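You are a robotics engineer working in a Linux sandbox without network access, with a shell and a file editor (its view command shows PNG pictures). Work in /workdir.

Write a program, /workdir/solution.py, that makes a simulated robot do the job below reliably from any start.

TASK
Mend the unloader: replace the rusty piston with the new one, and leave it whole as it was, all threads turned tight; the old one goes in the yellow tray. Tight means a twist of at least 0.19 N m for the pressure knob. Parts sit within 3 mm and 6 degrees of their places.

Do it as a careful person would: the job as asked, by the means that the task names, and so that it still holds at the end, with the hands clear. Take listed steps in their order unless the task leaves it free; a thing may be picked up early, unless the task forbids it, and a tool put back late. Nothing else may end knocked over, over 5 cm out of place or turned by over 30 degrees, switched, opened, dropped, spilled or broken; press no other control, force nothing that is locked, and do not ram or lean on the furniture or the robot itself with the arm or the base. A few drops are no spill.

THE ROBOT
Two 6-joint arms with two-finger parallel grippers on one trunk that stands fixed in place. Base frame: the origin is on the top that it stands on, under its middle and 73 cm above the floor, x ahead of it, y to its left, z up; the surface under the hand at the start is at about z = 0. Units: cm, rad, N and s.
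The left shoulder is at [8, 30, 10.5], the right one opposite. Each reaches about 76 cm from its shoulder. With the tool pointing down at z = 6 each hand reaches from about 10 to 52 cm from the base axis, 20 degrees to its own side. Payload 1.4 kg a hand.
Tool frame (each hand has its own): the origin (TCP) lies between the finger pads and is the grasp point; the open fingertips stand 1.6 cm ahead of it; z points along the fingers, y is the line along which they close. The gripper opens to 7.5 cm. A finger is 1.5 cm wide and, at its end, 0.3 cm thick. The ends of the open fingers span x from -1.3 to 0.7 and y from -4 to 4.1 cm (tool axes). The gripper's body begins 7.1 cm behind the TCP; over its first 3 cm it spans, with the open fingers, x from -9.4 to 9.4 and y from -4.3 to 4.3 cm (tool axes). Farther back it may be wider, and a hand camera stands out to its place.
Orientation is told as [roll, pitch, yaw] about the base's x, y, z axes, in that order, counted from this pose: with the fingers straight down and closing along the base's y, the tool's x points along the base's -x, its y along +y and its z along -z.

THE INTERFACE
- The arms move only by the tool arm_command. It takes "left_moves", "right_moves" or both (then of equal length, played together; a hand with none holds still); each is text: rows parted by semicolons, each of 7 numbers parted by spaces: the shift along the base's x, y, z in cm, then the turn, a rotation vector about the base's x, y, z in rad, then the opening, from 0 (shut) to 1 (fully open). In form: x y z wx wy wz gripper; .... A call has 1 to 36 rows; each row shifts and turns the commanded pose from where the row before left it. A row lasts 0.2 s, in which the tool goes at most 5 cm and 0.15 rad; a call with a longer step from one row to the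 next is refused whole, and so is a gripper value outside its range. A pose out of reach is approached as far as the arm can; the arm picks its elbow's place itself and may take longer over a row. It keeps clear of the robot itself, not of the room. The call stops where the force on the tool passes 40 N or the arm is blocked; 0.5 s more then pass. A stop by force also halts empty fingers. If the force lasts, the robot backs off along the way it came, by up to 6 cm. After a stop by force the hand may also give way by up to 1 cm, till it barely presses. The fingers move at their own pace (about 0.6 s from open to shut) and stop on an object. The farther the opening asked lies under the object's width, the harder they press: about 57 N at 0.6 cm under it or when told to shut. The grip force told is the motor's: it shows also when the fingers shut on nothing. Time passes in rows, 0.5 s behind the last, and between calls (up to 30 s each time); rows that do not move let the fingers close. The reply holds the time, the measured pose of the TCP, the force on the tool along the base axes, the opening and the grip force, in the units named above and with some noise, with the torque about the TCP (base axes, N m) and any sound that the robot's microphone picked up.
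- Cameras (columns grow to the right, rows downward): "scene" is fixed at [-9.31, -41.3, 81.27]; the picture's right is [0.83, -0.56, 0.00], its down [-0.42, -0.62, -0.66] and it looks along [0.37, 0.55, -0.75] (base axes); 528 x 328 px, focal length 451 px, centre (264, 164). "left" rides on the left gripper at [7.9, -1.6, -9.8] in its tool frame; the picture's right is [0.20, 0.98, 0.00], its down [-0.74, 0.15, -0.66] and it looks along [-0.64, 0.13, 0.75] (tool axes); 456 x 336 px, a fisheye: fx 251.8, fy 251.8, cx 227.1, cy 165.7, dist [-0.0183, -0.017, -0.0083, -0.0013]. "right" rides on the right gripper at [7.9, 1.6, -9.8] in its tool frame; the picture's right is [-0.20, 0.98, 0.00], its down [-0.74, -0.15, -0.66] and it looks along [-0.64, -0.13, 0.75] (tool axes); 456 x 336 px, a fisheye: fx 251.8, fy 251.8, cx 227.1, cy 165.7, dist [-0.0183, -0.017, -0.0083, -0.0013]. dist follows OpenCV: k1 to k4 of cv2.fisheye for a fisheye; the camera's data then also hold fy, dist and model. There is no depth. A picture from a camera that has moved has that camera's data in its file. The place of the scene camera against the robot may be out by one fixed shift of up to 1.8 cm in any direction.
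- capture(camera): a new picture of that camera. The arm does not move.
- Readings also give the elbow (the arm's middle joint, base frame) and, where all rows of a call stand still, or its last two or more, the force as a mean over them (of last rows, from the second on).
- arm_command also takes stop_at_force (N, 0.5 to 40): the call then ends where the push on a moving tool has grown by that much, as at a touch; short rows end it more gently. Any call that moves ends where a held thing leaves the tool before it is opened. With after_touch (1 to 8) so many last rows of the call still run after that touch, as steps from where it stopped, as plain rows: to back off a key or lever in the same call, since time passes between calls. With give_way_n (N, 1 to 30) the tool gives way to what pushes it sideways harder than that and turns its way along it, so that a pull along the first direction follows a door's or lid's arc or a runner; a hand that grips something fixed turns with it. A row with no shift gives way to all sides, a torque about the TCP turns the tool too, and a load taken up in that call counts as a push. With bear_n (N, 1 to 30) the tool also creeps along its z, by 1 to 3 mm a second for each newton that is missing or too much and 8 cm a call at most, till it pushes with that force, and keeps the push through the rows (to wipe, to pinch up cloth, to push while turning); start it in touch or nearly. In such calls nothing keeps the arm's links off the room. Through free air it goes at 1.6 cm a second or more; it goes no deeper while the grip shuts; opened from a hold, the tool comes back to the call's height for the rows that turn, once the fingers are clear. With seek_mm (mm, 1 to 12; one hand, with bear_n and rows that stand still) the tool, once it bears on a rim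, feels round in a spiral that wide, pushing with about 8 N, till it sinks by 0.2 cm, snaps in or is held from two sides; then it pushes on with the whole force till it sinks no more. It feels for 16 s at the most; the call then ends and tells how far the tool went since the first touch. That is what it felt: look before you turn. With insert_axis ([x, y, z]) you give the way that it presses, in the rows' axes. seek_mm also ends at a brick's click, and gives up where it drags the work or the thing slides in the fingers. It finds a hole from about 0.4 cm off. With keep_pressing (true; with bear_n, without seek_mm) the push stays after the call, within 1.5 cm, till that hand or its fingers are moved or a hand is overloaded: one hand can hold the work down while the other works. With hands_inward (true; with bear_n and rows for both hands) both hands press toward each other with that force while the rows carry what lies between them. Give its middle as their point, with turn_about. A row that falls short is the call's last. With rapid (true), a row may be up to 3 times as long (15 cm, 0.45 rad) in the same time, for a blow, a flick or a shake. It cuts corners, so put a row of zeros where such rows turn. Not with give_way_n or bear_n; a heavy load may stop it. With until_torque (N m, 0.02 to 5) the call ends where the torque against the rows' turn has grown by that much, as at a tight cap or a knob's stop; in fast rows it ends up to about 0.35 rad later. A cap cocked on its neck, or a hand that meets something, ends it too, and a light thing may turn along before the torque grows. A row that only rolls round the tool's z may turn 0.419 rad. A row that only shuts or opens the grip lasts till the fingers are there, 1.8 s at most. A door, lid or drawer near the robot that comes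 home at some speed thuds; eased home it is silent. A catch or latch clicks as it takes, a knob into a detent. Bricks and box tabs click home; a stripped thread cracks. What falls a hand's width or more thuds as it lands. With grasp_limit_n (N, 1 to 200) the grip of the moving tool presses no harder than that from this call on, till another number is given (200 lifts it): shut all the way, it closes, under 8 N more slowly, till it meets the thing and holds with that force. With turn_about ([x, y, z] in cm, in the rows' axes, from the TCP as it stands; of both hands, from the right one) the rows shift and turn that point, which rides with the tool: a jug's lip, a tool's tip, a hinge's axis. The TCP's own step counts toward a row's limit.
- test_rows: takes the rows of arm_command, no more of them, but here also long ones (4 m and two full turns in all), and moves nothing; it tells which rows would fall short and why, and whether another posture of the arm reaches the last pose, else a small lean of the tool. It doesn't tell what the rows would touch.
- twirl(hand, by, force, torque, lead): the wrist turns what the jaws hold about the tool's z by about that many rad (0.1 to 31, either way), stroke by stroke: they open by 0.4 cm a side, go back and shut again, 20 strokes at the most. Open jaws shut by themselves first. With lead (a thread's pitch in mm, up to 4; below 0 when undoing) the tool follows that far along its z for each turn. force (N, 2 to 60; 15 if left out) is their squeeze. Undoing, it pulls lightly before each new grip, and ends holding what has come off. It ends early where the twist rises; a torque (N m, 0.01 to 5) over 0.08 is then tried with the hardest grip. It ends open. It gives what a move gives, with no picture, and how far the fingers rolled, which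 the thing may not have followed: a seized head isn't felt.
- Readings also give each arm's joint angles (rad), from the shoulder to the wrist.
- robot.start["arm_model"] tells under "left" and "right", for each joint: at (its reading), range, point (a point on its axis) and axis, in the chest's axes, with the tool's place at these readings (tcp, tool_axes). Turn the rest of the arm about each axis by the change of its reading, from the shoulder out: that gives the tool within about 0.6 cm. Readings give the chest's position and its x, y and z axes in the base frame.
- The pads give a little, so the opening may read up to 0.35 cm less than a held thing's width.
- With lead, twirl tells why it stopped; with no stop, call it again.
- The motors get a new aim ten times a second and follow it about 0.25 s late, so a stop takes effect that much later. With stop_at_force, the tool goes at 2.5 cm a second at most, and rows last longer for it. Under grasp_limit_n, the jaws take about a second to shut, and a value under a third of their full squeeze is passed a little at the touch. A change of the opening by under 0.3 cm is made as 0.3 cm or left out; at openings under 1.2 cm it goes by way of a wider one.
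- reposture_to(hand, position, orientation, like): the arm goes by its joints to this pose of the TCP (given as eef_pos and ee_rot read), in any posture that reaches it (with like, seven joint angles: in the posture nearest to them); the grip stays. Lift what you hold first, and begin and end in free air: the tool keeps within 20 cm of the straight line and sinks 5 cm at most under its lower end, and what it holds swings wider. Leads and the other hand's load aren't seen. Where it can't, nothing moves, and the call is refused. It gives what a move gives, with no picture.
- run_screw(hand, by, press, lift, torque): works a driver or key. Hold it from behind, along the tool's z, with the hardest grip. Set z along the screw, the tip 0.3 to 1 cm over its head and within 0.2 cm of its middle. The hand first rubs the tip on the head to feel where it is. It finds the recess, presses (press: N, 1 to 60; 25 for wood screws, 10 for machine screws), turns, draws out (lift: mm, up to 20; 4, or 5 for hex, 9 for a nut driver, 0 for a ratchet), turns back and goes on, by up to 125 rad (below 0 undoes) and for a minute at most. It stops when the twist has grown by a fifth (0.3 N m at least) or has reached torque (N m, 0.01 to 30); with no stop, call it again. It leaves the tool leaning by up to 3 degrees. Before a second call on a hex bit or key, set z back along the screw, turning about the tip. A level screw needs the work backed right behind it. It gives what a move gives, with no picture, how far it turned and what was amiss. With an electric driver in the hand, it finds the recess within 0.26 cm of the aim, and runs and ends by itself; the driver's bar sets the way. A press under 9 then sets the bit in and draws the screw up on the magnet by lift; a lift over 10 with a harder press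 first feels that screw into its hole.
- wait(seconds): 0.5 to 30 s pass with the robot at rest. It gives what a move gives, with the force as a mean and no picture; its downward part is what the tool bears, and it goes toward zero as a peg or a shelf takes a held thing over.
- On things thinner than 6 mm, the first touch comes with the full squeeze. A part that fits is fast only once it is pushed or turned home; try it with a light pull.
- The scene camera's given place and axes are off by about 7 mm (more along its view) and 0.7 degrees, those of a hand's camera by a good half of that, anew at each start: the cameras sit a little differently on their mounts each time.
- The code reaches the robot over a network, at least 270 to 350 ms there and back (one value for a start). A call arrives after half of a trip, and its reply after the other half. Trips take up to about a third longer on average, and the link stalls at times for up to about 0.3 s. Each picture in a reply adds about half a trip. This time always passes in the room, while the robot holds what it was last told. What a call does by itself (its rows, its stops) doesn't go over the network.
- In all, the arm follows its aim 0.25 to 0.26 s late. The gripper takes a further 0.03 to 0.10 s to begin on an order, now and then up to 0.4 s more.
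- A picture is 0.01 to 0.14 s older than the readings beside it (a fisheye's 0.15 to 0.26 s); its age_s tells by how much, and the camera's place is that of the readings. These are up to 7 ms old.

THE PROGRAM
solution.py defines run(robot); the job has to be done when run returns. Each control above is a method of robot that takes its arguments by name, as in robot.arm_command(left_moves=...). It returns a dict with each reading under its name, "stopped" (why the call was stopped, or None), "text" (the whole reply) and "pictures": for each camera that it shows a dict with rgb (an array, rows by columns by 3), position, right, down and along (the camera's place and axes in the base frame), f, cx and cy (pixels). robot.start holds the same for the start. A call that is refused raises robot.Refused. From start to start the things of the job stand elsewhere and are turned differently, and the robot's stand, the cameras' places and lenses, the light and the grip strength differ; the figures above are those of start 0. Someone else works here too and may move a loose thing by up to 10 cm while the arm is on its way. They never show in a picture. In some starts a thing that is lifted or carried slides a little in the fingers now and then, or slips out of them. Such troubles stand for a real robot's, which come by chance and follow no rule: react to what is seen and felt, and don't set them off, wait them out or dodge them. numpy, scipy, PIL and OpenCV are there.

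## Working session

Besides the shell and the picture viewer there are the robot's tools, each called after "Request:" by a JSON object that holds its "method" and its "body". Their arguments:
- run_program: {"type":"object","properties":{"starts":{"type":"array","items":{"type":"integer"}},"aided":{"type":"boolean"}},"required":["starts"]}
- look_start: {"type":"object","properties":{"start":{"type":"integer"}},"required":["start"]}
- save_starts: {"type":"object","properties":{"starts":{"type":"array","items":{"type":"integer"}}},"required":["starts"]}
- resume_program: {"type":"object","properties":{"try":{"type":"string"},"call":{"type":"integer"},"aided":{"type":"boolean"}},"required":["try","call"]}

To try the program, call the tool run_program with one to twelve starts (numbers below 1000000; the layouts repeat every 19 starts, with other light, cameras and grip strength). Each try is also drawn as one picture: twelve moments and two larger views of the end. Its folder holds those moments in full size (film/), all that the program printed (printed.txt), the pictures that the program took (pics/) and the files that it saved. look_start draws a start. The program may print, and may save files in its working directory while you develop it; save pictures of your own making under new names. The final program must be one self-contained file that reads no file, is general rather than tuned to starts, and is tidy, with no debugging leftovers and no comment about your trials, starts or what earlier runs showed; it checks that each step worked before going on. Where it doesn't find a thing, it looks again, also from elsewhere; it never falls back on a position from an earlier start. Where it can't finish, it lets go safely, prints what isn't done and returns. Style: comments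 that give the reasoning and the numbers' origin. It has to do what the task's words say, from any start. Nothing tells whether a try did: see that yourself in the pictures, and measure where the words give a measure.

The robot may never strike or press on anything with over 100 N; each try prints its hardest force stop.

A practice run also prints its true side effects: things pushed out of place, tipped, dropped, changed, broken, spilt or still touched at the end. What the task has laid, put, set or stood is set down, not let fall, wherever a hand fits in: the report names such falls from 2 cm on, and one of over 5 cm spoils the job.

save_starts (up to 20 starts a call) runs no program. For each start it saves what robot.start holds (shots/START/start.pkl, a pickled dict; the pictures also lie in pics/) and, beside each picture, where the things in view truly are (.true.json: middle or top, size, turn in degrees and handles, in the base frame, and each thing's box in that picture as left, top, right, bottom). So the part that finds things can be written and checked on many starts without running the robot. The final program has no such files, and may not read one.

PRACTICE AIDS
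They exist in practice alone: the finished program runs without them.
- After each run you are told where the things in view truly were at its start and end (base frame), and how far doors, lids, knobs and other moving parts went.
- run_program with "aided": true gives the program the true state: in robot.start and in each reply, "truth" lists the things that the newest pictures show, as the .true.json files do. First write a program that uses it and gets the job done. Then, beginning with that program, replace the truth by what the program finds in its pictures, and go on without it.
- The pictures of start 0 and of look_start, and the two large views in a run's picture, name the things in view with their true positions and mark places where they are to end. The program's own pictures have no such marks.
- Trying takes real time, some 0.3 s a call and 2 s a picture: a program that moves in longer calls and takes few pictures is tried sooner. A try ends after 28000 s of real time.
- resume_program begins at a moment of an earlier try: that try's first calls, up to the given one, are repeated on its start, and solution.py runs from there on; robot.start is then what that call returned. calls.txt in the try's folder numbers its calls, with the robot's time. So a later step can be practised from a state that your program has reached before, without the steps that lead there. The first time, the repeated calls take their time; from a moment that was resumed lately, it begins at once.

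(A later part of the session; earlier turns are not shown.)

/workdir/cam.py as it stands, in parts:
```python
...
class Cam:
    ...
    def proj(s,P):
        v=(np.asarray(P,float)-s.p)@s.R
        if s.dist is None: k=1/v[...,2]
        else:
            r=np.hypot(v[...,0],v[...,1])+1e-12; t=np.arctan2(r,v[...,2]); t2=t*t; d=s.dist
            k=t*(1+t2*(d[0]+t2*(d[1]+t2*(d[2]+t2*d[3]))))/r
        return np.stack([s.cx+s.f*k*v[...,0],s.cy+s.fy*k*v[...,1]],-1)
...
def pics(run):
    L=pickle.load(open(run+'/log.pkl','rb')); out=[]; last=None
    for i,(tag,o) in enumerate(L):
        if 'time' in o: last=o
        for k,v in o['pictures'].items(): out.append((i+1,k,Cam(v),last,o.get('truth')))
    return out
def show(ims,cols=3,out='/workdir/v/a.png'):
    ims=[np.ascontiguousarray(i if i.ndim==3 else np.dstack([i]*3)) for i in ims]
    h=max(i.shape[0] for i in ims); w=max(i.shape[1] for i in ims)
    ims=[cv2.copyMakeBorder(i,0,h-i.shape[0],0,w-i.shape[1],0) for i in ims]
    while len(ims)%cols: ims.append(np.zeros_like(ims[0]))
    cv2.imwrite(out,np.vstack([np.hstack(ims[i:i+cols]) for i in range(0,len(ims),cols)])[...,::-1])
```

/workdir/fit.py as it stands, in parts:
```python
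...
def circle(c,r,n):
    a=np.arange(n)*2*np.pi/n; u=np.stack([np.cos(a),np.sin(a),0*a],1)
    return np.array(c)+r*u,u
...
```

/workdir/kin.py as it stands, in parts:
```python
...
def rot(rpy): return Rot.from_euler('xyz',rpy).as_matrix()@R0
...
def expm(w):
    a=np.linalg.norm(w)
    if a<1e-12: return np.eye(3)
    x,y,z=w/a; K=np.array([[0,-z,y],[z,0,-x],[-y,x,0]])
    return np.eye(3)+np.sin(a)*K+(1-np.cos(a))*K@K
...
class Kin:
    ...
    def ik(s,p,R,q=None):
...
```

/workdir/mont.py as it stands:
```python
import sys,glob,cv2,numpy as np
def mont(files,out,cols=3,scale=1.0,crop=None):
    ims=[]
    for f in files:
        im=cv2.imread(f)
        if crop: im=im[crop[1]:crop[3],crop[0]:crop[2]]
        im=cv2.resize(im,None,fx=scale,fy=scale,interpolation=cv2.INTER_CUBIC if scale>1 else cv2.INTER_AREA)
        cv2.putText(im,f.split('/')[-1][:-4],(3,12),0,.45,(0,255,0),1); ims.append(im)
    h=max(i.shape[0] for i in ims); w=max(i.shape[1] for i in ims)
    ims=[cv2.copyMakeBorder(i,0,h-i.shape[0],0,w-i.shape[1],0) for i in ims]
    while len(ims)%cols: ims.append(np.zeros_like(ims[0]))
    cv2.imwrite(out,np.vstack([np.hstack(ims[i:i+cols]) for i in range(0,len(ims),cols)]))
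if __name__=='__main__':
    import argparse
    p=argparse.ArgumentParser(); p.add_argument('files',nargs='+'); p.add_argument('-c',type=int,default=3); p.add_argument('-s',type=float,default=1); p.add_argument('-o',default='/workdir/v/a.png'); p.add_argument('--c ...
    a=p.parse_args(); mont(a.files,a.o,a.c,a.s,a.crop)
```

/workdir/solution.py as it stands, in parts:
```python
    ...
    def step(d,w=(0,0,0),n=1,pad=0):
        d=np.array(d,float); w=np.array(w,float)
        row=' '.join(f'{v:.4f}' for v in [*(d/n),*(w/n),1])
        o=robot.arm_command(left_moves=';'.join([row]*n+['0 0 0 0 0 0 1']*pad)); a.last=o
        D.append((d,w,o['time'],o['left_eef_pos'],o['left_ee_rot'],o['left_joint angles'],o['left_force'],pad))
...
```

```bash
cd /workdir && cat > t8.py <<'EOF'
from kin import *
import pickle,sys
np.set_printoptions(suppress=True,linewidth=200,precision=2)
st=pickle.load(open('shots/0/start.pkl','rb')); k=Kin(st,'left')
for run in sys.argv[1:]:
  D=pickle.load(open(run+'/steps.pkl','rb'))
  c=np.array(D[0][3]); R=rot(D[0][4]); q=np.array(D[0][5])[k.use]
  for i,(d,w,t,p,r,j,f,pad) in enumerate(D):
    c=c+d; qc=k.ik(c,R,q); qm=k.ik(np.array(p),rot(r),q)
    if i<30 or 52<i<66 or i>96: print(i,d,'err',np.array(p)-c,'dq mrad',((qm-qc)*1000).round(0))
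EOF
python t8.py runs/019_start0
```

```text
0 [0. 0. 0.] err [0. 0. 0.] dq mrad [0. 0. 0. 0. 0. 0.]
1 [-14. -12.   1.] err [0.39 0.16 0.01] dq mrad [-12.   8.  -9.  -2.  -1. -12.]
2 [0. 0. 0.] err [0.39 0.15 0.01] dq mrad [-12.   8.  -9.  -2.  -1. -12.]
3 [0. 0. 0.] err [0.39 0.15 0.01] dq mrad [-12.   8.  -9.  -2.  -1. -12.]
4 [0.1 0.  0. ] err [0.28 0.15 0.  ] dq mrad [-10.   6.  -6.  -1.  -2. -10.]
5 [0.1 0.  0. ] err [0.18 0.12 0.  ] dq mrad [-8.  3. -3. -1. -2. -8.]
6 [0.1 0.  0. ] err [ 0.11  0.13 -0.02] dq mrad [-6.  1. -1. -1.  0. -4.]
7 [0.1 0.  0. ] err [ 0.01  0.12 -0.02] dq mrad [-4. -2.  3. -1.  0. -2.]
8 [0.1 0.  0. ] err [ 0.06  0.09 -0.03] dq mrad [-4.  0.  1. -1.  0. -2.]
9 [0.1 0.  0. ] err [-0.04  0.08 -0.03] dq mrad [-2. -3.  4. -1.  0. -0.]
10 [-0.1 -0.  -0. ] err [ 0.06  0.08 -0.03] dq mrad [-4.  1.  1. -1.  0. -2.]
11 [-0.1 -0.  -0. ] err [ 0.13  0.04 -0.03] dq mrad [-4.  4. -3. -1.  0. -2.]
12 [-0.1 -0.  -0. ] err [ 0.2   0.05 -0.04] dq mrad [-5.  7. -5. -1. -0. -3.]
13 [-0.1 -0.  -0. ] err [0.18 0.05 0.01] dq mrad [-5.  6. -6.  1. -0. -3.]
14 [-0.1 -0.  -0. ] err [ 0.14  0.01 -0.09] dq mrad [-3.  5. -2. -3. -0. -3.]
15 [-0.1 -0.  -0. ] err [ 0.19 -0.02 -0.01] dq mrad [-2.  7. -7. -0.  0. -2.]
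16 [-0.1 -0.  -0. ] err [ 0.24  0.03 -0.09] dq mrad [-5.  9. -5. -3. -0. -5.]
17 [-0.1 -0.  -0. ] err [0.25 0.08 0.  ] dq mrad [-7.  7. -7.  0.  0. -7.]
18 [-0.1 -0.  -0. ] err [ 0.18  0.03 -0.04] dq mrad [-4.  6. -5. -1. -0. -4.]
19 [-0.1 -0.  -0. ] err [ 0.23  0.03 -0.07] dq mrad [-5.  8. -5. -2. -0. -5.]
20 [-0.1 -0.  -0. ] err [ 0.17 -0.05  0.  ] dq mrad [-1.  7. -7.  0.  0. -1.]
21 [-0.1 -0.  -0. ] err [ 0.12 -0.01  0.01] dq mrad [-2.  4. -5.  0.  0. -2.]
22 [0.1 0.  0. ] err [0.05 0.01 0.  ] dq mrad [-1.  2. -2.  0.  0. -1.]
23 [0.1 0.  0. ] err [-0.04  0.01 -0.01] dq mrad [ 0. -1.  1.  0. -0.  0.]
24 [0.1 0.  0. ] err [ 0.01  0.03 -0.06] dq mrad [-2.  1.  2. -2. -0.  0.]
25 [0.1 0.  0. ] err [ 0.   -0.09  0.02] dq mrad [ 3.  2. -2.  1. -0.  3.]
26 [0.1 0.  0. ] err [-0.05 -0.04  0.01] dq mrad [ 2. -1.  1.  0. -0.  4.]
27 [0.1 0.  0. ] err [-0.12 -0.02  0.03] dq mrad [ 2. -4.  3.  1. -0.  4.]
28 [0.  0.1 0. ] err [-0.1   0.    0.03] dq mrad [ 1. -4.  2.  1. -0.  3.]
29 [0.  0.1 0. ] err [-0.03 -0.01  0.01] dq mrad [ 1. -1.  1.  0. -0.  3.]
53 [0.  0.  0.1] err [-0.01 -0.02 -0.18] dq mrad [ 0.  5.  3. -3. -0.  2.]
54 [0.  0.  0.1] err [-0.01 -0.01 -0.14] dq mrad [-0.  5.  2. -1. -0.  2.]
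55 [0.  0.  0.1] err [-0.03  0.03 -0.13] dq mrad [-1.  3.  3. -1. -0.  1.]
56 [0.  0.  0.1] err [-0.05 -0.01 -0.22] dq mrad [ 1.  3.  6. -4. -0.  1.]
57 [0.  0.  0.1] err [-0.02 -0.04 -0.16] dq mrad [ 1.  5.  2. -2. -0.  1.]
58 [-0.  -0.  -0.1] err [ 0.03 -0.01 -0.07] dq mrad [-1.  4. -1. -0. -0.  1.]
59 [-0.  -0.  -0.1] err [ 0.05 -0.04  0.01] dq mrad [-0.  4. -4.  2. -1. -0.]
60 [-0.  -0.  -0.1] err [ 0.07 -0.03  0.06] dq mrad [-1.  4. -7.  4. -1. -1.]
61 [-0.  -0.  -0.1] err [ 0.04 -0.04  0.17] dq mrad [  0.   4. -10.   8.  -1.   0.]
62 [-0.  -0.  -0.1] err [0.03 0.   0.08] dq mrad [-0.  4. -7.  6.  0. -0.]
63 [-0.  -0.  -0.1] err [ 0.04 -0.03  0.02] dq mrad [-0.  3. -4.  2. -1. -0.]
64 [-0.  -0.  -0.1] err [ 0.07 -0.01  0.04] dq mrad [-1.  4. -5.  3. -1. -1.]
65 [-0.  -0.  -0.1] err [ 0.07 -0.04  0.1 ] dq mrad [-0.  5. -8.  5. -1. -0.]
97 [-0.15  0.1  -0.08] err [ 0.14 -0.1   0.01] dq mrad [ 1.  6. -7.  1. -0.  3.]
98 [0.48 0.4  0.19] err [-0.03 -0.07  0.02] dq mrad [ 2. -2.  1. -2. -1.  4.]
99 [-0.66  0.02  0.21] err [ 0.14  0.01 -0.02] dq mrad [-3.  2. -2. -3. -1. -1.]
100 [ 0.3  -0.19  0.55] err [-0.02  0.09  0.06] dq mrad [-3. -6.  3. -1.  0. -3.]
101 [-1.98 -0.99  0.7 ] err [ 0.25 -0.09 -0.05] dq mrad [-2.  6. -4. -6.  0. -2.]
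102 [0. 0. 0.] err [ 0.25 -0.08 -0.05] dq mrad [-3.  7. -5. -5. -1. -3.]
103 [0.07 3.   0.14] err [ 0.15 -0.16 -0.14] dq mrad [ 2.  4.  1. -8. -1.  4.]
104 [0. 0. 0.] err [ 0.15 -0.17 -0.15] dq mrad [ 3.  5.  1. -9. -1.  5.]
105 [-0.95 -0.57 -0.82] err [0.15 0.06 0.02] dq mrad [-5.  7. -6.  2. -0. -3.]
106 [0. 0. 0.] err [0.15 0.07 0.02] dq mrad [-6.  7. -6.  3. -0. -4.]
107 [-1.92  0.95  0.44] err [ 0.22 -0.06 -0.05] dq mrad [-3.  6. -3. -5. -1. -1.]
108 [0. 0. 0.] err [ 0.22 -0.07 -0.05] dq mrad [-2.  6. -3. -5. -1. -2.]
109 [ 1.94 -1.13  1.27] err [ 0.02  0.   -0.03] dq mrad [-1. -2.  2. -3. -1. -1.]
110 [0. 0. 0.] err [ 0.03 -0.01  0.01] dq mrad [-1. -1.  0. -2. -1.  1.]
111 [-0.43  2.36 -0.32] err [ 0.   -0.12  0.04] dq mrad [ 4.  3. -4.  2. -0.  6.]
112 [0. 0. 0.] err [-0.01 -0.13  0.04] dq mrad [ 5.  2. -3.  2. -1.  7.]
113 [-1.1   0.37  0.77] err [ 0.17 -0.14 -0.04] dq mrad [ 2.  5. -3. -5. -1.  4.]
114 [0. 0. 0.] err [ 0.17 -0.11 -0.03] dq mrad [ 1.  3. -2. -5. -0.  3.]
115 [ 0.24 -0.88 -1.01] err [0.02 0.08 0.14] dq mrad [-5. -2. -4.  4. -1. -4.]
116 [0. 0. 0.] err [0.01 0.09 0.15] dq mrad [-5. -3. -4.  4. -1. -3.]
117 [-2.1   0.75  0.74] err [ 0.28 -0.04 -0.11] dq mrad [ -4.   5.  -0. -10.  -0.  -2.]
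118 [0. 0. 0.] err [ 0.23 -0.01 -0.11] dq mrad [-5.  3.  1. -9. -0. -3.]
119 [-0.25 -1.61  0.65] err [ 0.46  1.6  -0.77] dq mrad [-81. -21.  46. -28.   1. -79.]
120 [0. 0. 0.] err [ 0.46  1.6  -0.77] dq mrad [-81. -21.  46. -28.   1. -79.]
```

```bash
cd /workdir
cat > t9.py <<'EOF'
import json,glob,numpy as np
for s in range(19):
    T={}
    for f in glob.glob(f'shots/{s}/pics/*.true.json'):
        for t in json.load(open(f))['things']:
            n=t['name']
            if n=='leaflet' and abs(t['centre'][1])>25: continue
            T[n]=t
    k=T['pressure knob']['centre']; p=T.get('new piston',{}).get('centre'); tr=T['scrap']; l=T.get('leaflet',{}).get('centre')
    print(s,'valve',k[:2],'piston',p and p[:2],'tray',tr['top'][:2],tr['yaw'],'leaflet front',l and (round(l[0]-9.65,1),l[1],T['leaflet']['yaw']))
EOF
python t9.py; python mont.py shots/{0,1,2,3,4,5,6,7,8,9,10,11}/pics/000_scene.png -c 4 -s 0.9
```

```text
0 valve [29.5, 2.0] piston [38.5, 5.2] tray [16.3, -1.6] 167.0 leaflet front None
1 valve [34.5, 2.0] piston [26.3, -2.5] tray [34.5, -13.8] -59.0 leaflet front None
2 valve [34.5, 7.0] piston [19.6, 20.4] tray [24.4, -5.8] -85.0 leaflet front (47.9, 6.8, -86.0)
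3 valve [34.5, 2.0] piston [29.6, -9.5] tray [19.3, 7.3] 152.0 leaflet front (42.6, 7.2, -90.0)
4 valve [34.5, -3.0] piston [40.4, 13.9] tray [22.7, -19.6] -128.0 leaflet front None
5 valve [19.5, 12.0] piston [23.0, 24.1] tray [17.2, -4.7] -97.0 leaflet front (28.9, 13.0, -91.0)
6 valve [29.5, -3.0] piston [19.8, 8.7] tray [15.1, -5.1] -130.0 leaflet front None
7 valve [29.5, 12.0] piston [28.5, 26.9] tray [38.0, 17.6] 14.0 leaflet front (46.6, 14.5, -90.0)
8 valve [29.5, -3.0] piston [37.0, -9.5] tray [20.1, -16.1] -68.0 leaflet front None
9 valve [29.5, 7.0] piston [30.1, 21.5] tray [19.4, -1.7] -155.0 leaflet front None
10 valve [34.5, 2.0] piston [40.1, -10.4] tray [20.7, 13.9] 5.0 leaflet front None
11 valve [24.5, 12.0] piston [10.4, 17.2] tray [20.9, -4.9] -92.0 leaflet front (39.1, 11.0, -98.0)
12 valve [34.5, 2.0] piston [29.2, 4.3] tray [26.9, -11.2] -87.0 leaflet front None
13 valve [29.5, -3.0] piston [25.6, 7.2] tray [26.5, -16.8] -89.0 leaflet front None
14 valve [34.5, 12.0] piston [29.7, 26.5] tray [35.1, -5.6] -123.0 leaflet front (48.1, 9.6, -98.0)
15 valve [24.5, -3.0] piston [16.4, 16.7] tray [23.7, -20.6] -68.0 leaflet front (40.9, -7.3, -91.0)
16 valve [29.5, -3.0] piston [22.2, 11.9] tray [18.5, -10.3] -78.0 leaflet front None
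17 valve [29.5, -3.0] piston [25.0, -9.2] tray [32.8, 14.8] -148.0 leaflet front None
18 valve [34.5, 2.0] piston [32.8, -9.6] tray [22.3, -2.6] -93.0 leaflet front (48.0, 6.9, -94.0)
```

View /workdir/v/a.png

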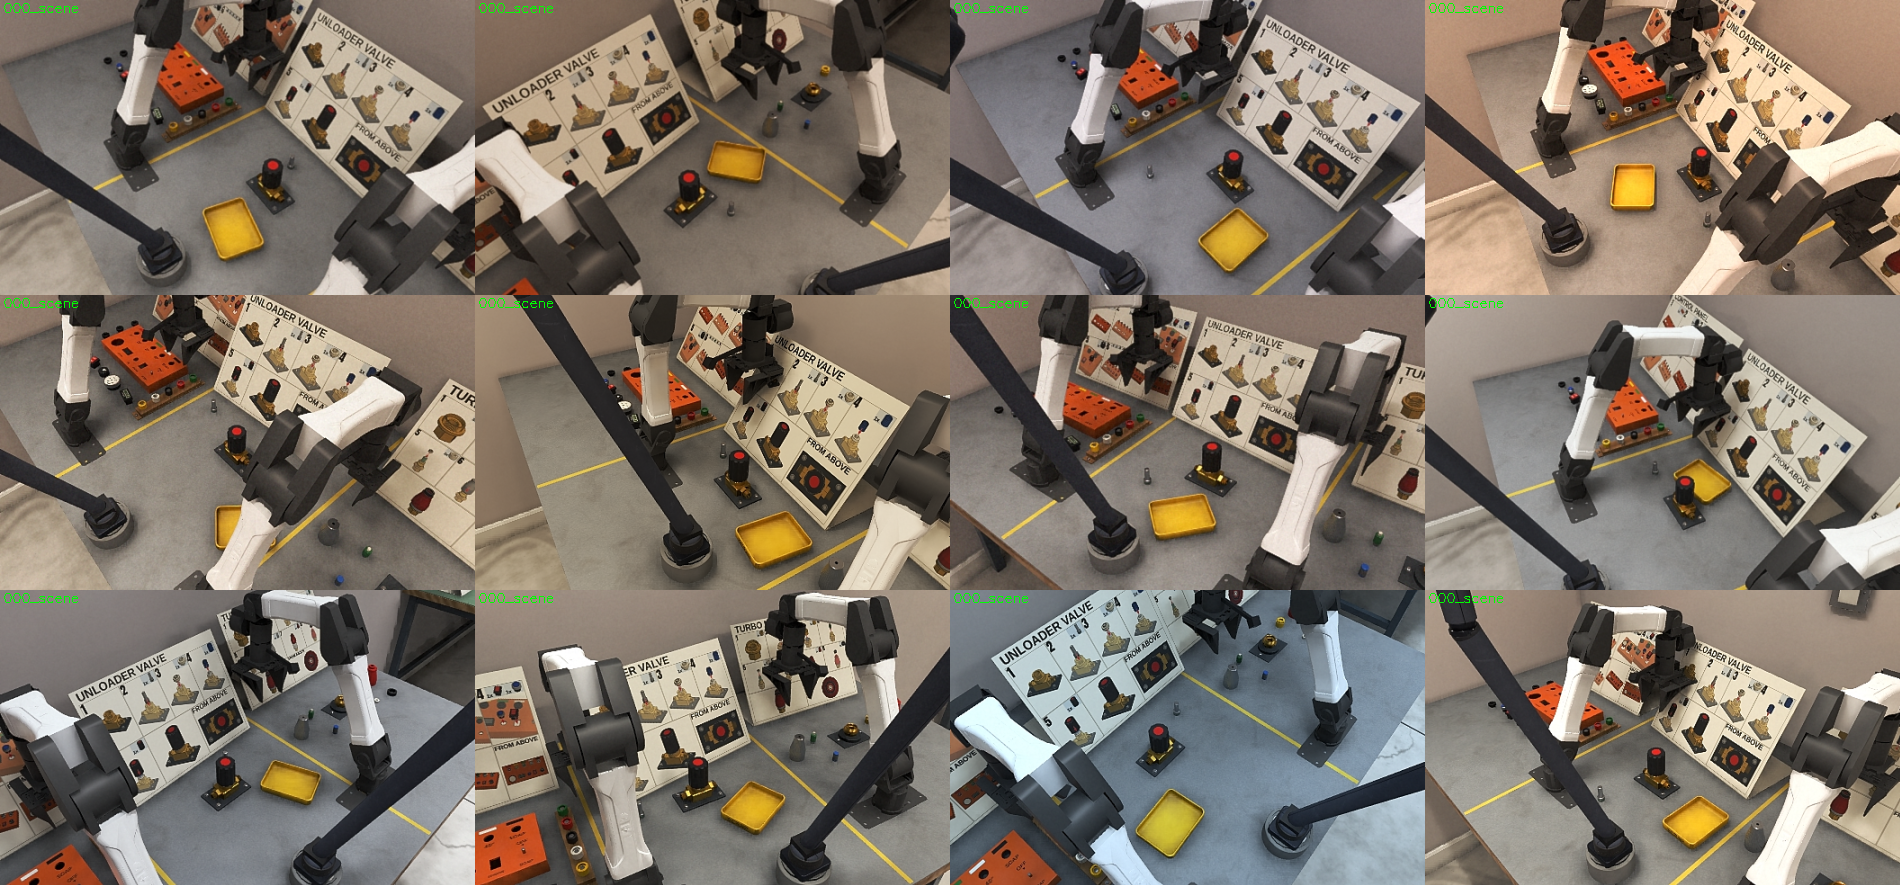

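```bash
cd /workdir && cat > t10.py <<'EOF'
from cam import *
def zoom(c,P,half=3.2,n=330):
    P=np.array(P,float); d=P-c.p; d/=np.linalg.norm(d); r=np.cross(d,[0,0,1.]); r/=np.linalg.norm(r); u=np.cross(r,d)
    g=(np.arange(n)-n/2+.5)/n*2*half; X=P+g[None,:,None]*r-g[:,None,None]*u
    uv=c.proj(X).astype(np.float32); im=cv2.remap(c.rgb,uv[...,0],uv[...,1],cv2.INTER_CUBIC)
    return (255*(im/255.)**.7).astype(np.uint8)
if __name__=='__main__':
  ims=[]
  def add(run,i,name,half=3.2):
    for p in pics('runs/'+run):
        if p[0]==i:
            t=[t for t in p[4] if t['name']==name][0]; ims.append(zoom(p[2],t['centre'],half))
  add('014_start0',26,'new piston'); add('014_start0',22,'new piston'); add('014_start0',16,'new piston');add('014_start0',34,'new piston'); add('014_start0',7,'rusty piston')
  add('014_start0',11,'rusty piston'); add('014_start0',26,'piston guide');add('014_start0',34,'piston guide'); add('015_start0',26,'piston guide'); add('015_start0',32,'piston guide')
  add('014_start0',7,'blue spring'); add('015_start0',150,'blue spring'); add('015_start0',156,'blue spring'); add('014_start0',7,'pressure knob',4.5); add('014_start0',16,'pressure knob',4.5)
  show(ims,5)
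EOF
python t10.py
```

```text
(no output)
```

View /workdir/v/a.png

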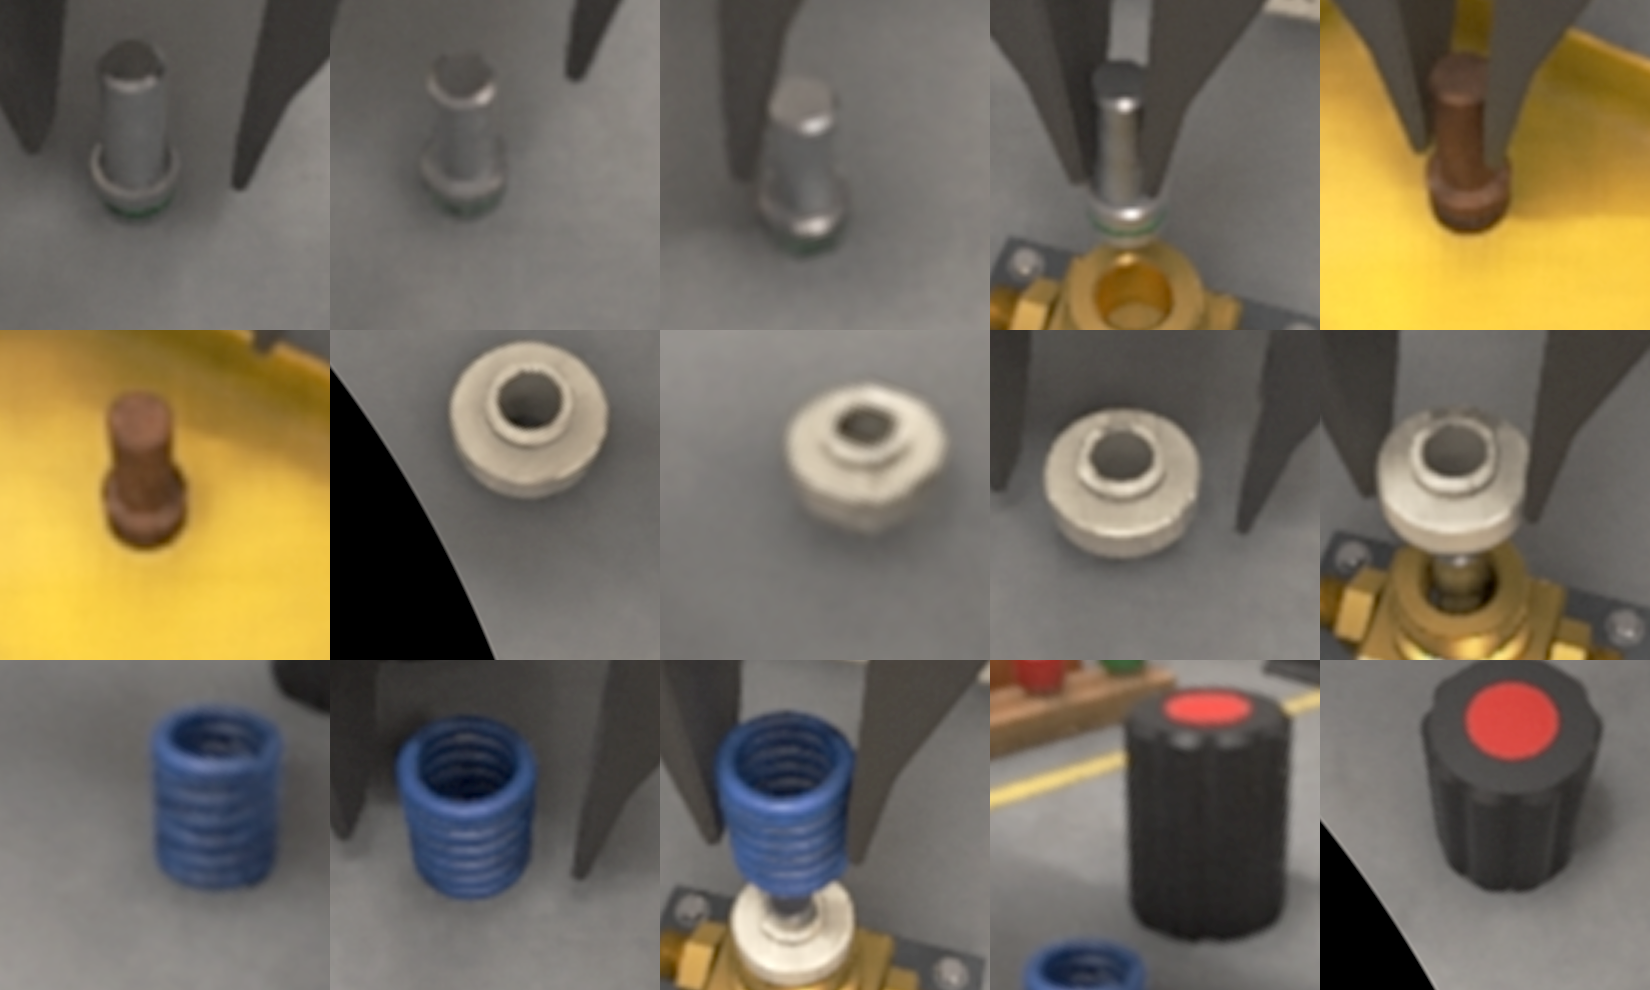

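```bash
cd /workdir && cat > t11.py <<'EOF'
from cam import *
import json,glob
ims=[]
for s in (5,11,2):
    st=pickle.load(open(f'shots/{s}/start.pkl','rb')); c=Cam(st['pictures']['scene'])
    L=[t for f in glob.glob(f'shots/{s}/pics/*.true.json') for t in json.load(open(f))['things'] if t['name']=='leaflet' and abs(t['centre'][1])<25][0]
    a=np.radians(L['yaw']+90); E=expm(np.array([0,0,a])); C=np.array([*L['centre'][:2],0])
    im=cv2.resize(c.rgb,None,fx=1.2,fy=1.2)
    for x,z in((-9.65,0),(9.65,26.5),(9.65,0)):
        for y in(-21,0,21): cv2.circle(im,tuple((c.proj(C+E@[x,y,z])*1.2).astype(int)),3,(0,255,0),-1)
    ims.append(im)
show(ims,3)
for s in range(19):
    st=pickle.load(open(f'shots/{s}/start.pkl','rb'))
    if s in(0,5,9,11): print(s,st['left_eef_pos'],st['left_ee_rot'],st['right_eef_pos'],st['right_ee_rot'],st['chest position'],st['chest axes'],st['arm_model']['left']['point'][0],st['arm_model']['right']['point'][0])
print(st['arm_model']['left']['range'], st['pictures']['left'].keys())
EOF
python t11.py
```

```text
0 [39.71, 29.68, 11.41] [-0.005, 0.023, 0.0] [39.74, -29.74, 12.13] [0.003, 0.028, 0.0] [-0.0, 0.0, 10.51] [[1.0, 0.0, 0.0], [0.0, 1.0, 0.0], [0.0, 0.0, 1.0]] [6.0, 30.0, -4.09] [6.0, -30.0, -4.09]
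5 [30.38, 29.77, 14.63] [-0.002, 0.028, 0.0] [38.67, -22.14, 12.45] [-0.005, 0.024, -0.002] [0.0, -0.01, 10.5] [[1.0, 0.0, 0.0], [0.0, 1.0, 0.0], [0.0, 0.0, 1.0]] [6.0, 30.0, -4.09] [6.0, -30.0, -4.09]
9 [30.55, 29.75, 13.03] [-0.002, 0.019, 0.0] [39.83, -29.72, 12.03] [0.002, 0.026, -0.002] [0.01, 0.02, 10.48] [[1.0, 0.0, 0.0], [0.0, 1.0, 0.0], [0.0, 0.0, 1.0]] [6.0, 30.0, -4.09] [6.0, -30.0, -4.09]
11 [39.77, 29.73, 11.39] [-0.002, 0.019, 0.0] [39.79, -29.73, 12.08] [0.004, 0.028, 0.002] [-0.0, -0.0, 10.52] [[1.0, 0.0, 0.0], [0.0, 1.0, 0.0], [0.0, 0.0, 1.0]] [6.0, 30.0, -4.09] [6.0, -30.0, -4.09]
[[-2.58309, 3.01942], [-1.53589, 2.05949], [0.0, 0.0], [0.03491, 3.05433], [-1.53589, 1.53589], [0.03491, 3.10669], [-2.05949, 2.05949]] dict_keys(['position', 'right', 'down', 'along', 'f', 'cx', 'cy', 'fy', 'dist', 'model', 'age_s', 'rgb'])
```

View /workdir/v/a.png

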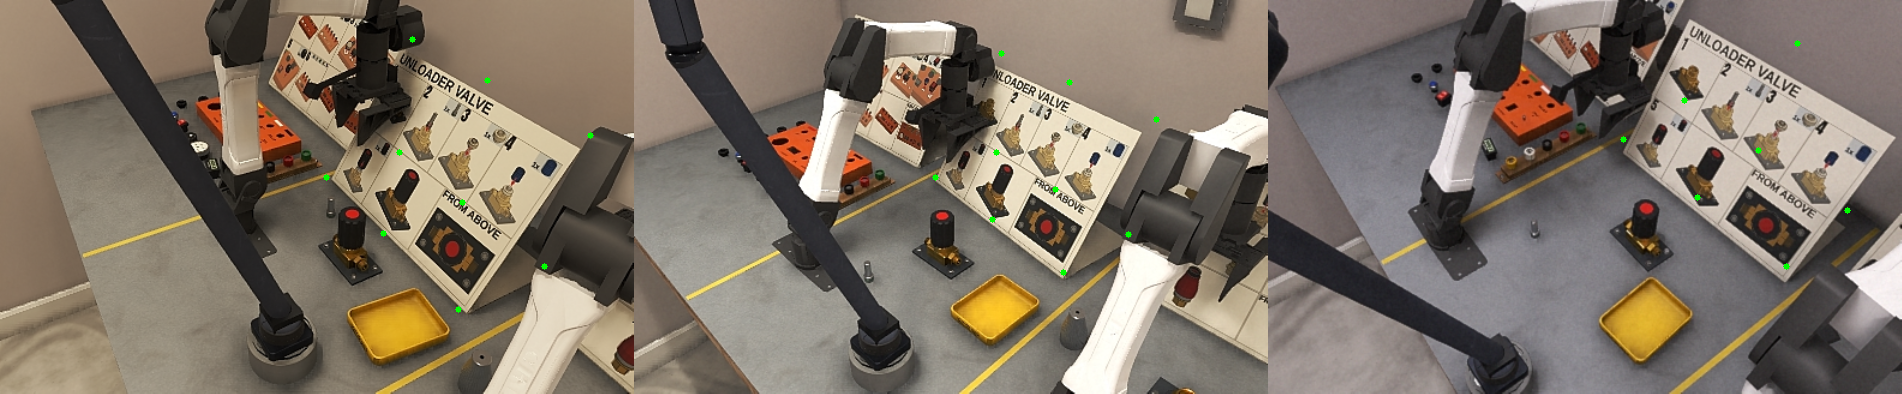

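```bash
cd /workdir && sed -i 's/(9.65,26.5),(9.65,0)/(3.0,26.5),(1.0,26.5)/' t11.py && python t11.py >/dev/null
```

```text
(no output)
```

View /workdir/v/a.png

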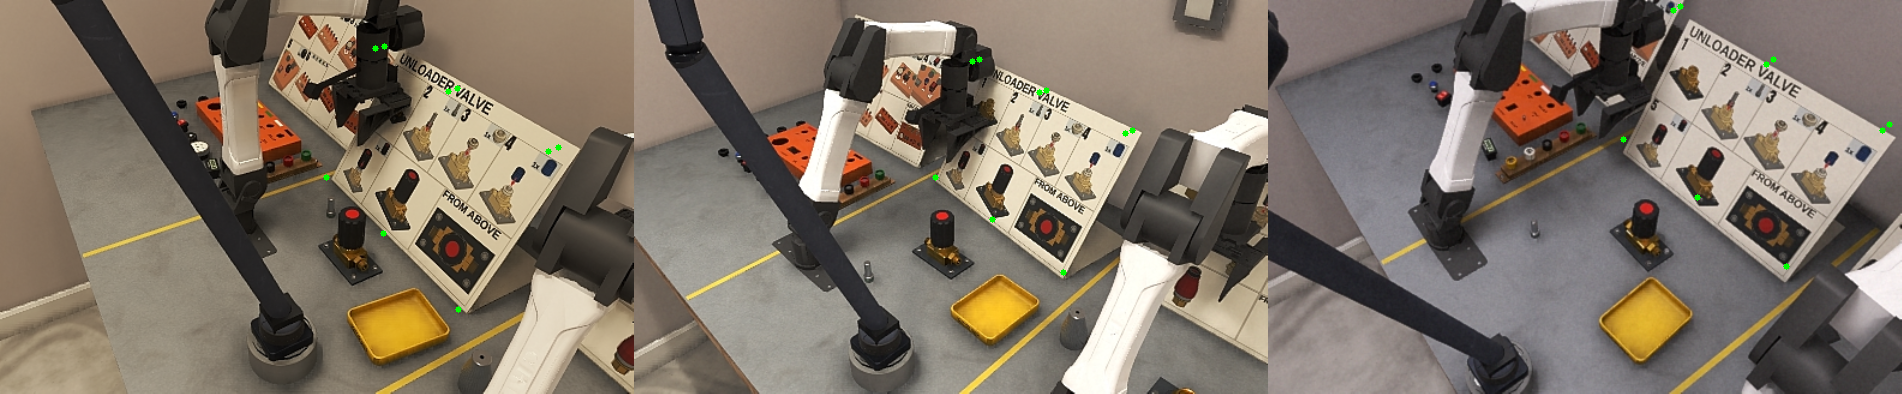

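```bash
cd /workdir && df -h . | tail -1; ls runs/014_start0/pics | head -5
mkdir -p src && cat > src/10_basics.py <<'EOF'
"""Replace the rusty piston of the unloader valve and put the valve together again.

From the bottom up the valve is: body, piston, guide, spring, knob (see its leaflet).
Only the knob has a thread; the other parts lie loose under it.

The joint readings are degrees off and the parts fit within 2 mm, so each arm is
first calibrated on the valve with its own camera. After that every grasp and every
fit is aimed by a close picture, ended by touch and checked before the next step.

Lengths are in cm and angles in rad, in the base frame unless a comment says otherwise.
Sizes of things were measured in calibrated close pictures and by the grip's opening.
"""
from collections import namedtuple
from dataclasses import dataclass, field

import cv2
import numpy as np
from scipy.optimize import least_squares
from scipy.spatial.transform import Rotation


class Failed(Exception):
    """The job cannot go on."""


class Lost(Exception):
    """A part is not in the fingers, or not where it was thought to be."""


# ---------------------------------------------------------------------------- geometry

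X, Y, UP = np.eye(3)
TOOL_DOWN = np.diag([-1.0, 1.0, -1.0])  # the tool's axes at roll = pitch = yaw = 0


def turn(vector):
    """The matrix of a rotation vector."""
    return cv2.Rodrigues(np.asarray(vector, float))[0]


def turn_of(matrix):
    """The rotation vector of a matrix."""
    return cv2.Rodrigues(matrix)[0].ravel()


def length(vectors):
    return np.linalg.norm(vectors, axis=-1)


def unit(vectors):
    return vectors / (length(vectors)[..., None] + 1e-12)


def at(place, z):
    """The point over or under a place at height z."""
    return np.array([place[0], place[1], z], float)


def apart(a, b):
    """The level distance between places."""
    return length(np.asarray(a)[..., :2] - np.asarray(b)[..., :2])


def heading(angle):
    return np.stack([np.cos(angle), np.sin(angle), np.zeros_like(angle)], -1)


def grid(xs, ys, zs=(0.0,)):
    return np.stack(np.meshgrid(xs, ys, zs, indexing="ij"), -1).reshape(-1, 3).astype(float)


def span(half, step):
    """Evenly spaced values from -half to half."""
    return np.linspace(-half, half, 2 * round(half / step) + 1)


@dataclass
class Solid:
    """A stack of cylinders, each (radius, from, to) along an axis that starts at the foot."""

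    sections: tuple
    foot: np.ndarray
    axis: np.ndarray

    def _split(self, vectors):
        along = vectors @ self.axis
        return along, vectors - along[..., None] * self.axis

    def distance(self, points):
        """How far each point lies outside (below 0: inside)."""
        along, across = self._split(points - self.foot)
        gaps = []
        for radius, low, high in self.sections:
            out = np.stack([length(across) - radius, np.maximum(low - along, along - high)], -1)
            gaps.append(length(np.maximum(out, 0)) + np.minimum(out.max(-1), 0))
        return np.min(gaps, 0)

    def crosses(self, eye, points, margin=0.0, beyond=False):
        """Which sight lines meet the solid before their point (with beyond: anywhere)."""
        eye_along, eye_across = self._split(eye - self.foot)
        along, across = self._split(points - eye)
        along = np.where(abs(along) < 1e-9, 1e-9, along)
        nearest = -(across @ eye_across) / (length(across) ** 2 + 1e-12)
        met = np.zeros(along.shape, bool)
        for radius, low, high in self.sections:
            a, b = (low - margin - eye_along) / along, (high + margin - eye_along) / along
            first = np.maximum(np.minimum(a, b), 0)
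            last = np.minimum(np.maximum(a, b), np.inf if beyond else 1)
            gap = length(eye_across + np.clip(nearest, first, last)[..., None] * across)
            met |= (first < last) & (gap < radius + margin)
        return met

    def skin(self):
        """Points on the rims, enough to keep the solid clear of other things."""
        side = unit(np.cross(self.axis, X if abs(self.axis[0]) < 0.7 else Y))
        ring = heading(np.arange(12) * np.pi / 6) @ [side, np.cross(self.axis, side), self.axis]
        return np.vstack([self.foot + end * self.axis + radius * ring
                          for radius, *ends in self.sections for end in ends])


# -------------------------------------------------------------------------- the things

# Picture layers. A thing is higher in its layer than what lies round it. STEEL is the
# brightness with either sign, since polished steel mirrors whatever is near.
BRIGHT, DARK, RED, BLUE, YELLOW, GREEN, STEEL = range(7)


@dataclass(eq=False)
class Part:
    name: str
    sections: tuple  # cylinders (radius, from, to), counted from the foot
    layer: int  # the layer that its outline shows in
    marks: tuple  # circles on its top face: (radius, height, layer)
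    width: float  # what the grip reads on it
    hold: float  # height of the TCP over the foot in a grasp
    seat: float  # height of the foot when it sits in the valve
    entry: float  # height of the foot where the tightest fit begins
    clear: float  # height of the foot from which it is free to move sideways
    place: str = "valve"  # or "bench", "hand", "tray"
    solid: Solid = field(default=None)  # where it is, if known and not in a hand

    @property
    def height(self):
        return self.sections[-1][2]

    def placed(self, foot, axis=UP):
        return Solid(self.sections, np.asarray(foot, float), np.asarray(axis, float))


PISTON = ((0.9, 0.0, 1.0), (0.575, 1.0, 4.4))
DISC_RADIUS, DISC_HEIGHT = 1.107, 5.95  # the red disc on the knob, over the knob's foot
NECK_TOP = 5.6
KNOB_SEAT = 4.4  # the knob's foot when it is screwed home
THREAD_TRAVEL, THREAD_PITCH = 0.6, 0.15  # so four turns take it off


def make_parts():
    """Knob, spring, guide, rusty piston and new piston.

    The fingertips stand 1.6 cm ahead of the TCP. The holds keep them 0.25 cm over the
    valve's neck (piston, guide), over the guide (spring) and 0.9 cm over the foot (knob).
    """
    piston = dict(sections=PISTON, marks=(), width=1.1, hold=4.45,
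                  seat=3.0, entry=NECK_TOP, clear=NECK_TOP)
    return (
        Part("knob", ((2.2, 0.0, 6.0),), DARK, ((DISC_RADIUS, DISC_HEIGHT, RED),), width=4.4,
             hold=2.5, seat=KNOB_SEAT + THREAD_TRAVEL, entry=NECK_TOP, clear=9.7),
        Part("spring", ((1.3, 0.0, 3.2),), BLUE, (), width=2.55,
             hold=2.3, seat=6.5, entry=6.9, clear=7.4),
        Part("guide", ((0.95, 0.0, 0.8), (1.5, 0.8, 1.7), (0.85, 1.7, 2.1)), BRIGHT,
             ((0.65, 2.1, DARK),), width=2.88, hold=2.65, seat=4.8, entry=7.4, clear=7.4),
        Part("rusty piston", layer=DARK, **piston),
        Part("new piston", layer=STEEL, place="bench", **piston),
    )


PLATE_HALF, PLATE_TOP = (3.215, 5.617), 0.3
WASHER_AT, WASHER_RADIUS = (2.2, 4.5, 0.515), 0.576
TRAY_HALF, TRAY_FLOOR, TRAY_RIM = (5.0, 6.5), 0.4, 2.2


@dataclass
class Valve:
    """The valve's body, bolted to the bench. Its ports lie along its own y."""

    foot: np.ndarray
    yaw: float

    @property
    def axes(self):
        return turn(self.yaw * UP)

    def solids(self):
        ports = Solid(((1.35, -4.8, 4.8),), at(self.foot, 2.0), self.axes[:, 1])
        return [ports, Solid(((2.75, 0.6, 3.7), (2.1, 3.7, 4.4), (1.7, 4.4, NECK_TOP)), self.foot, UP)]


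# ---------------------------------------------------------------------------- the hand

FULL_OPENING = 7.5
FINGERTIP = 1.6
# A finger's outline as its own camera sees it, in tool axes, with y counted from its pad:
# down the outer front edge, round the tip and back along the pad's rear edge.
FINGER_OUTLINE = np.array([
    [0.79, 2.14, -4.9], [0.8, 1.35, -3.0], [0.77, 0.66, -1.29], [0.74, 0.46, 0.0],
    [0.7, 0.21, 1.52], [0.56, -0.01, 1.59], [-0.43, -0.03, 1.54], [-1.76, -0.03, 0.0],
    [-3.05, 0.05, -1.5], [-4.37, 0.14, -3.0]])


def finger_section(z):
    """The rear edge (tool x) and the thickness of a finger, which is a wedge, at tool z."""
    rear = -0.45 - 0.86 * (FINGERTIP - z)
    return rear, np.interp(z, FINGER_OUTLINE[:5, 2], FINGER_OUTLINE[:5, 1])


def inside_hand(points, opening, margin):
    """Which points, in tool axes, lie within the fingers or the gripper's body."""
    x, y, z = np.moveaxis(points, -1, 0)
    rear, thickness = finger_section(z)
    out = abs(y) - opening / 2
    finger = ((z < FINGERTIP + margin) & (rear - margin < x) & (x < 0.8 + margin)
              & (-margin < out) & (out < thickness + margin))
    return finger | ((z < -5.0) & (x < 1.5) & (abs(y) < 7.0))


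def hand_points(opening):
    """Points on the hand's skin in tool axes; the body's box is that of the robot's data."""
    points = []
    for z in np.arange(FINGERTIP, -7.0, -0.85):
        rear, thickness = finger_section(z)
        pads = opening / 2 + np.array([0.0, thickness])
        points.append(grid(np.linspace(rear, 0.8, 2 + int(-rear)), np.r_[pads, -pads], [z]))
    points.append(grid(span(9.4, 1.2), span(4.3, 1.1), [-7.1]))
    points.append(grid([-9.4, 0.0, 9.4], [-4.3, 4.3], [-10.0, -13.0]))
    points.append(grid([-9.4, 0.0], [-4.3, 4.3], [-17.0, -21.0]))
    return np.vstack(points)
EOF
cat > src/20_view.py <<'EOF'


# ---------------------------------------------------------------------------- pictures

# Points along edges, the direction out of the thing at each, and the layer to look in.
Outline = namedtuple("Outline", "points outward layers")
# The shift and turn that bring an outline onto its edges, the share of its points that
# found one, and the information matrix of the six numbers.
Fit = namedtuple("Fit", "shift turn share information")


def outline_of(points, outward, layer):
    return Outline(points, np.broadcast_to(outward, points.shape), np.full(len(points), layer))


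def joined(outlines):
    return Outline(*map(np.concatenate, zip(*outlines)))


def kept(outline, keep):
    return Outline(*(column[keep] for column in outline))


def picture_axes(picture):
    columns = np.array([picture["right"], picture["down"], picture["along"]]).T
    return Rotation.from_matrix(columns).as_matrix()


class View:
    """A picture and the camera that took it; a hand's camera also knows its mount and grip."""

    def __init__(self, picture, mount=None, opening=None):
        self.rgb = np.asarray(picture["rgb"], np.float32)
        self.size = np.array(self.rgb.shape[1::-1])
        self.focal = np.array([picture["f"], picture.get("fy", picture["f"])])
        self.centre = np.array([picture["cx"], picture["cy"]])
        self.dist = picture["dist"] if picture.get("model") == "fisheye" else None
        self.eye, self.axes = np.array(picture["position"], float), picture_axes(picture)
        self.mount, self.opening = mount, opening
        self.set_colours(np.median(self.rgb, (0, 1)))

    def set_colours(self, grey):
        """Make the layers, in units of the bench's grey, which takes out light and cast."""
        red, green, blue = np.moveaxis(cv2.GaussianBlur(self.rgb, (0, 0), 0.6) / (grey + 1), -1, 0)
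        bright = (red + green + blue) / 3
        self.layers = np.array([bright, -bright, red - (green + blue) / 2, blue - (red + green) / 2,
                                (red + green) / 2 - blue, green - (red + blue) / 2, bright], np.float32)

    def _lens(self, angle):
        return 1 + sum(k * angle ** (2 * n + 2) for n, k in enumerate(self.dist))

    def project(self, points):
        local = (points - self.eye) @ self.axes
        if self.dist is None:
            scale = 1 / np.maximum(local[..., 2], 1e-6)
        else:
            radius = length(local[..., :2]) + 1e-12
            angle = np.minimum(np.arctan2(radius, local[..., 2]), 1.3)  # the lens ends sooner
            scale = angle * self._lens(angle) / radius
        return self.centre + self.focal * local[..., :2] * scale[..., None]

    def rays(self, pixels):
        flat = (pixels - self.centre) / self.focal
        angle = radius = length(flat)[..., None]
        if self.dist is None:
            angle = np.arctan(radius)
        else:
            for _ in range(8):
                angle = radius / self._lens(np.minimum(angle, 1.3))
        return np.concatenate([unit(flat) * np.sin(angle), np.cos(angle)], -1) @ self.axes.T

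    def on_level(self, pixels, z):
        """Where the pixels' rays meet the level plane at height z."""
        rays = self.rays(pixels)
        return self.eye + rays * (z - self.eye[2]) / np.minimum(rays[..., 2:], -1e-6)

    def sample(self, layers, pixels):
        """Layer values at an array of pixels with two leading axes."""
        u, v = np.moveaxis(np.clip(pixels, 1, self.size - 2), -1, 0)
        stack = self.layers.reshape(-1, self.size[0])
        return cv2.remap(stack, np.float32(u), np.float32(v + layers * self.size[1]), cv2.INTER_CUBIC)

    def value(self, layer, points):
        """A layer's values where a list of points shows."""
        pixels = self.project(points).reshape(-1, 2)
        padded = np.resize(pixels, (len(pixels) // 1000 + 1, 1000, 2))
        return self.sample(layer, padded).ravel()[:len(pixels)].reshape(points.shape[:-1])

    def sees(self, points, solids=(), margin=0.15):
        """Which points are in the picture and hidden by neither the hand nor the solids."""
        pixels = self.project(points)
        seen = ((pixels > 3) & (pixels < self.size - 4)).all(-1)
        if self.dist is not None:
            seen &= length(pixels - self.centre) < 0.49 * self.size[0]  # the fisheye's circle
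        if self.mount is not None:
            eye, axes = self.mount
            lines = (points[seen] - self.eye) @ self.axes @ axes.T
            # The hand lies between 5 and 15 cm from its camera.
            steps = np.minimum(np.arange(5.0, 15.1, 0.4), length(lines)[:, None] - 2 * margin)
            along = eye + unit(lines)[:, None] * steps[..., None]
            seen[seen] = ~inside_hand(along, self.opening, margin).any(1)
        for solid in solids:
            seen &= ~solid.crosses(self.eye, points, margin)
        return seen

    def edges(self, outline):
        """An outline's pixels and their outward normals in the picture."""
        pixels = self.project(outline.points)
        rays = unit(outline.points - self.eye)
        return pixels, unit(self.project(outline.points + 0.01 * np.cross(
            rays, np.cross(outline.outward, rays))) - pixels)


def squared_to_sight(points, tangents, outward, eye):
    """The direction out of an edge that is square both to the edge and to the sight line."""
    normals = unit(np.cross(tangents, points - eye))
    return normals * np.where((normals * outward).sum(-1) < 0, -1, 1)[:, None]


def circle_outline(centre, axis, radius, layer, eye, count):
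    side = unit(np.cross(axis, centre - eye) + 1e-6 * X)
    spokes = heading((np.arange(count) + 0.5) * 2 * np.pi / count) @ [side, np.cross(axis, side), axis]
    points = centre + radius * spokes
    return outline_of(points, squared_to_sight(points, np.cross(axis, spokes), spokes, eye), layer)


def contrast(view, outline, pixels, normals, gap):
    """For each row of pixels, how well it parts the inside from the outside, from -1 to 1.

    Each point counts up to a step of 0.2 greys, so that a few strong edges cannot win.
    """
    steps = (view.sample(outline.layers, pixels - gap * normals)
             - view.sample(outline.layers, pixels + gap * normals))
    return np.clip(steps / 0.2, -1, 1).mean(1)


def strongest_edges(view, layers, pixels, normals, reach):
    """Offset along its normal (pixels) and strength of the best edge near each pixel."""
    offsets = span(reach + 1, 0.5)
    line = pixels[:, None] + offsets[:, None] * normals[:, None]
    aside = normals[:, None, ::-1] * [1, -1]
    profile = np.mean([view.sample(layers[:, None], line + k * aside) for k in (-1, 0, 1)], 0)
    fall = profile[:, :-2] - profile[:, 2:]
    fall = np.where(layers[:, None] == STEEL, abs(fall), fall)
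    best = 1 + np.argmax(fall[:, 1:-1] * np.exp(-0.5 * (offsets[2:-2] / reach) ** 2), 1)
    before, peak, after = (fall[np.arange(len(best)), best + k] for k in (-1, 0, 1))
    fraction = 0.5 * (before - after) / np.minimum(before - 2 * peak + after, -1e-9)
    return offsets[best + 1] + 0.5 * np.clip(fraction, -1, 1), peak


def fit_outline(view, outline, pivot, sigma, axes=np.eye(3), reaches=(5, 3, 2, 2)):
    """Move an outline rigidly onto the picture's edges.

    sigma is the doubt in its shift along and its turn about the given axes through the pivot.
    """
    prior = np.diag(1 / np.square(sigma))
    move, information = np.zeros(6), np.zeros((6, 6))
    if len(outline.points) < 10:
        return Fit(move[:3], np.eye(3), 0.0, information)

    def moved():
        spin = turn(axes @ move[3:])
        points = (outline.points - pivot) @ spin.T + pivot + axes @ move[:3]
        return Outline(points, outline.outward @ spin.T, outline.layers)

    for reach in reaches:
        pixels, normals = view.edges(moved())
        offsets, strength = strongest_edges(view, outline.layers, pixels, normals, reach)
        targets = pixels + offsets[:, None] * normals
        # Grain alone makes falls of about 0.015 greys a pixel; from 0.07 on an edge is sure.
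        trust = np.clip((strength - 0.015) / 0.055, 0, 1)
        for _ in range(4):
            points = moved().points
            misses = [((view.project(points + nudge) - targets) * normals).sum(1)
                      for nudge in np.vstack([np.zeros(3), 1e-3 * np.eye(3)])]
            miss, slopes = misses[0], (np.array(misses[1:]) - misses[0]).T / 1e-3
            jacobian = np.hstack([slopes @ axes, np.cross(points - pivot, slopes) @ axes])
            # Neighbouring points share their errors, so each counts as good to 0.6 pixel only.
            weights = trust / (1 + (4 * miss / reach) ** 2) / 0.6 ** 2
            information = jacobian.T @ (jacobian * weights[:, None])
            move -= np.linalg.solve(information + prior, jacobian.T @ (weights * miss) + prior @ move)
    share = np.mean((abs(miss) < 0.8) & (trust > 0.1))
    return Fit(axes @ move[:3], turn(axes @ move[3:]), share, information)


def shifted_onto_edges(view, outline, shifts, gap):
    """The outline at the best of the given shifts, and that shift."""
    pixels = view.project(outline.points + shifts[:, None])
    shift = shifts[np.argmax(contrast(view, outline, pixels, view.edges(outline)[1], gap))]
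    return outline._replace(points=outline.points + shift), shift


def measure_mount(view, nominal):
    """The camera's true place and axes in the tool frame, from its view of the open fingers."""
    view.eye, view.axes = nominal
    share = (np.arange(7) + 0.5)[:, None, None] / 7
    runs = np.diff(FINGER_OUTLINE, axis=0)
    points = (FINGER_OUTLINE[:-1] + share * runs).reshape(-1, 3) + view.opening / 2 * Y
    fingers = []
    for side in (1, -1):
        corners, tangents = points * [1, side, 1], np.tile(runs, (7, 1)) * [1, side, 1]
        fingers.append(outline_of(corners, side * unit(np.cross(corners - view.eye, tangents)), DARK))
    # The mount is off by about 4 mm and 0.4 degrees, by the robot's data.
    shifts = grid(span(0.96, 0.12), span(0.7, 0.1), span(0.96, 0.12))
    outline, shift = shifted_onto_edges(view, joined(fingers), shifts, 2.5)
    fit = fit_outline(view, outline, view.eye + shift, [0.4] * 3 + [0.005] * 3, reaches=(4, 3, 2, 2))
    if fit.share < 0.6:
        return None
    return view.eye - fit.turn.T @ (shift + fit.shift), fit.turn.T @ view.axes
EOF
```

```text
/dev/vda        252G  1.9G   80G   3% /
230_left.json
230_left.png
234_left.json
234_left.png
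238_left.json
```

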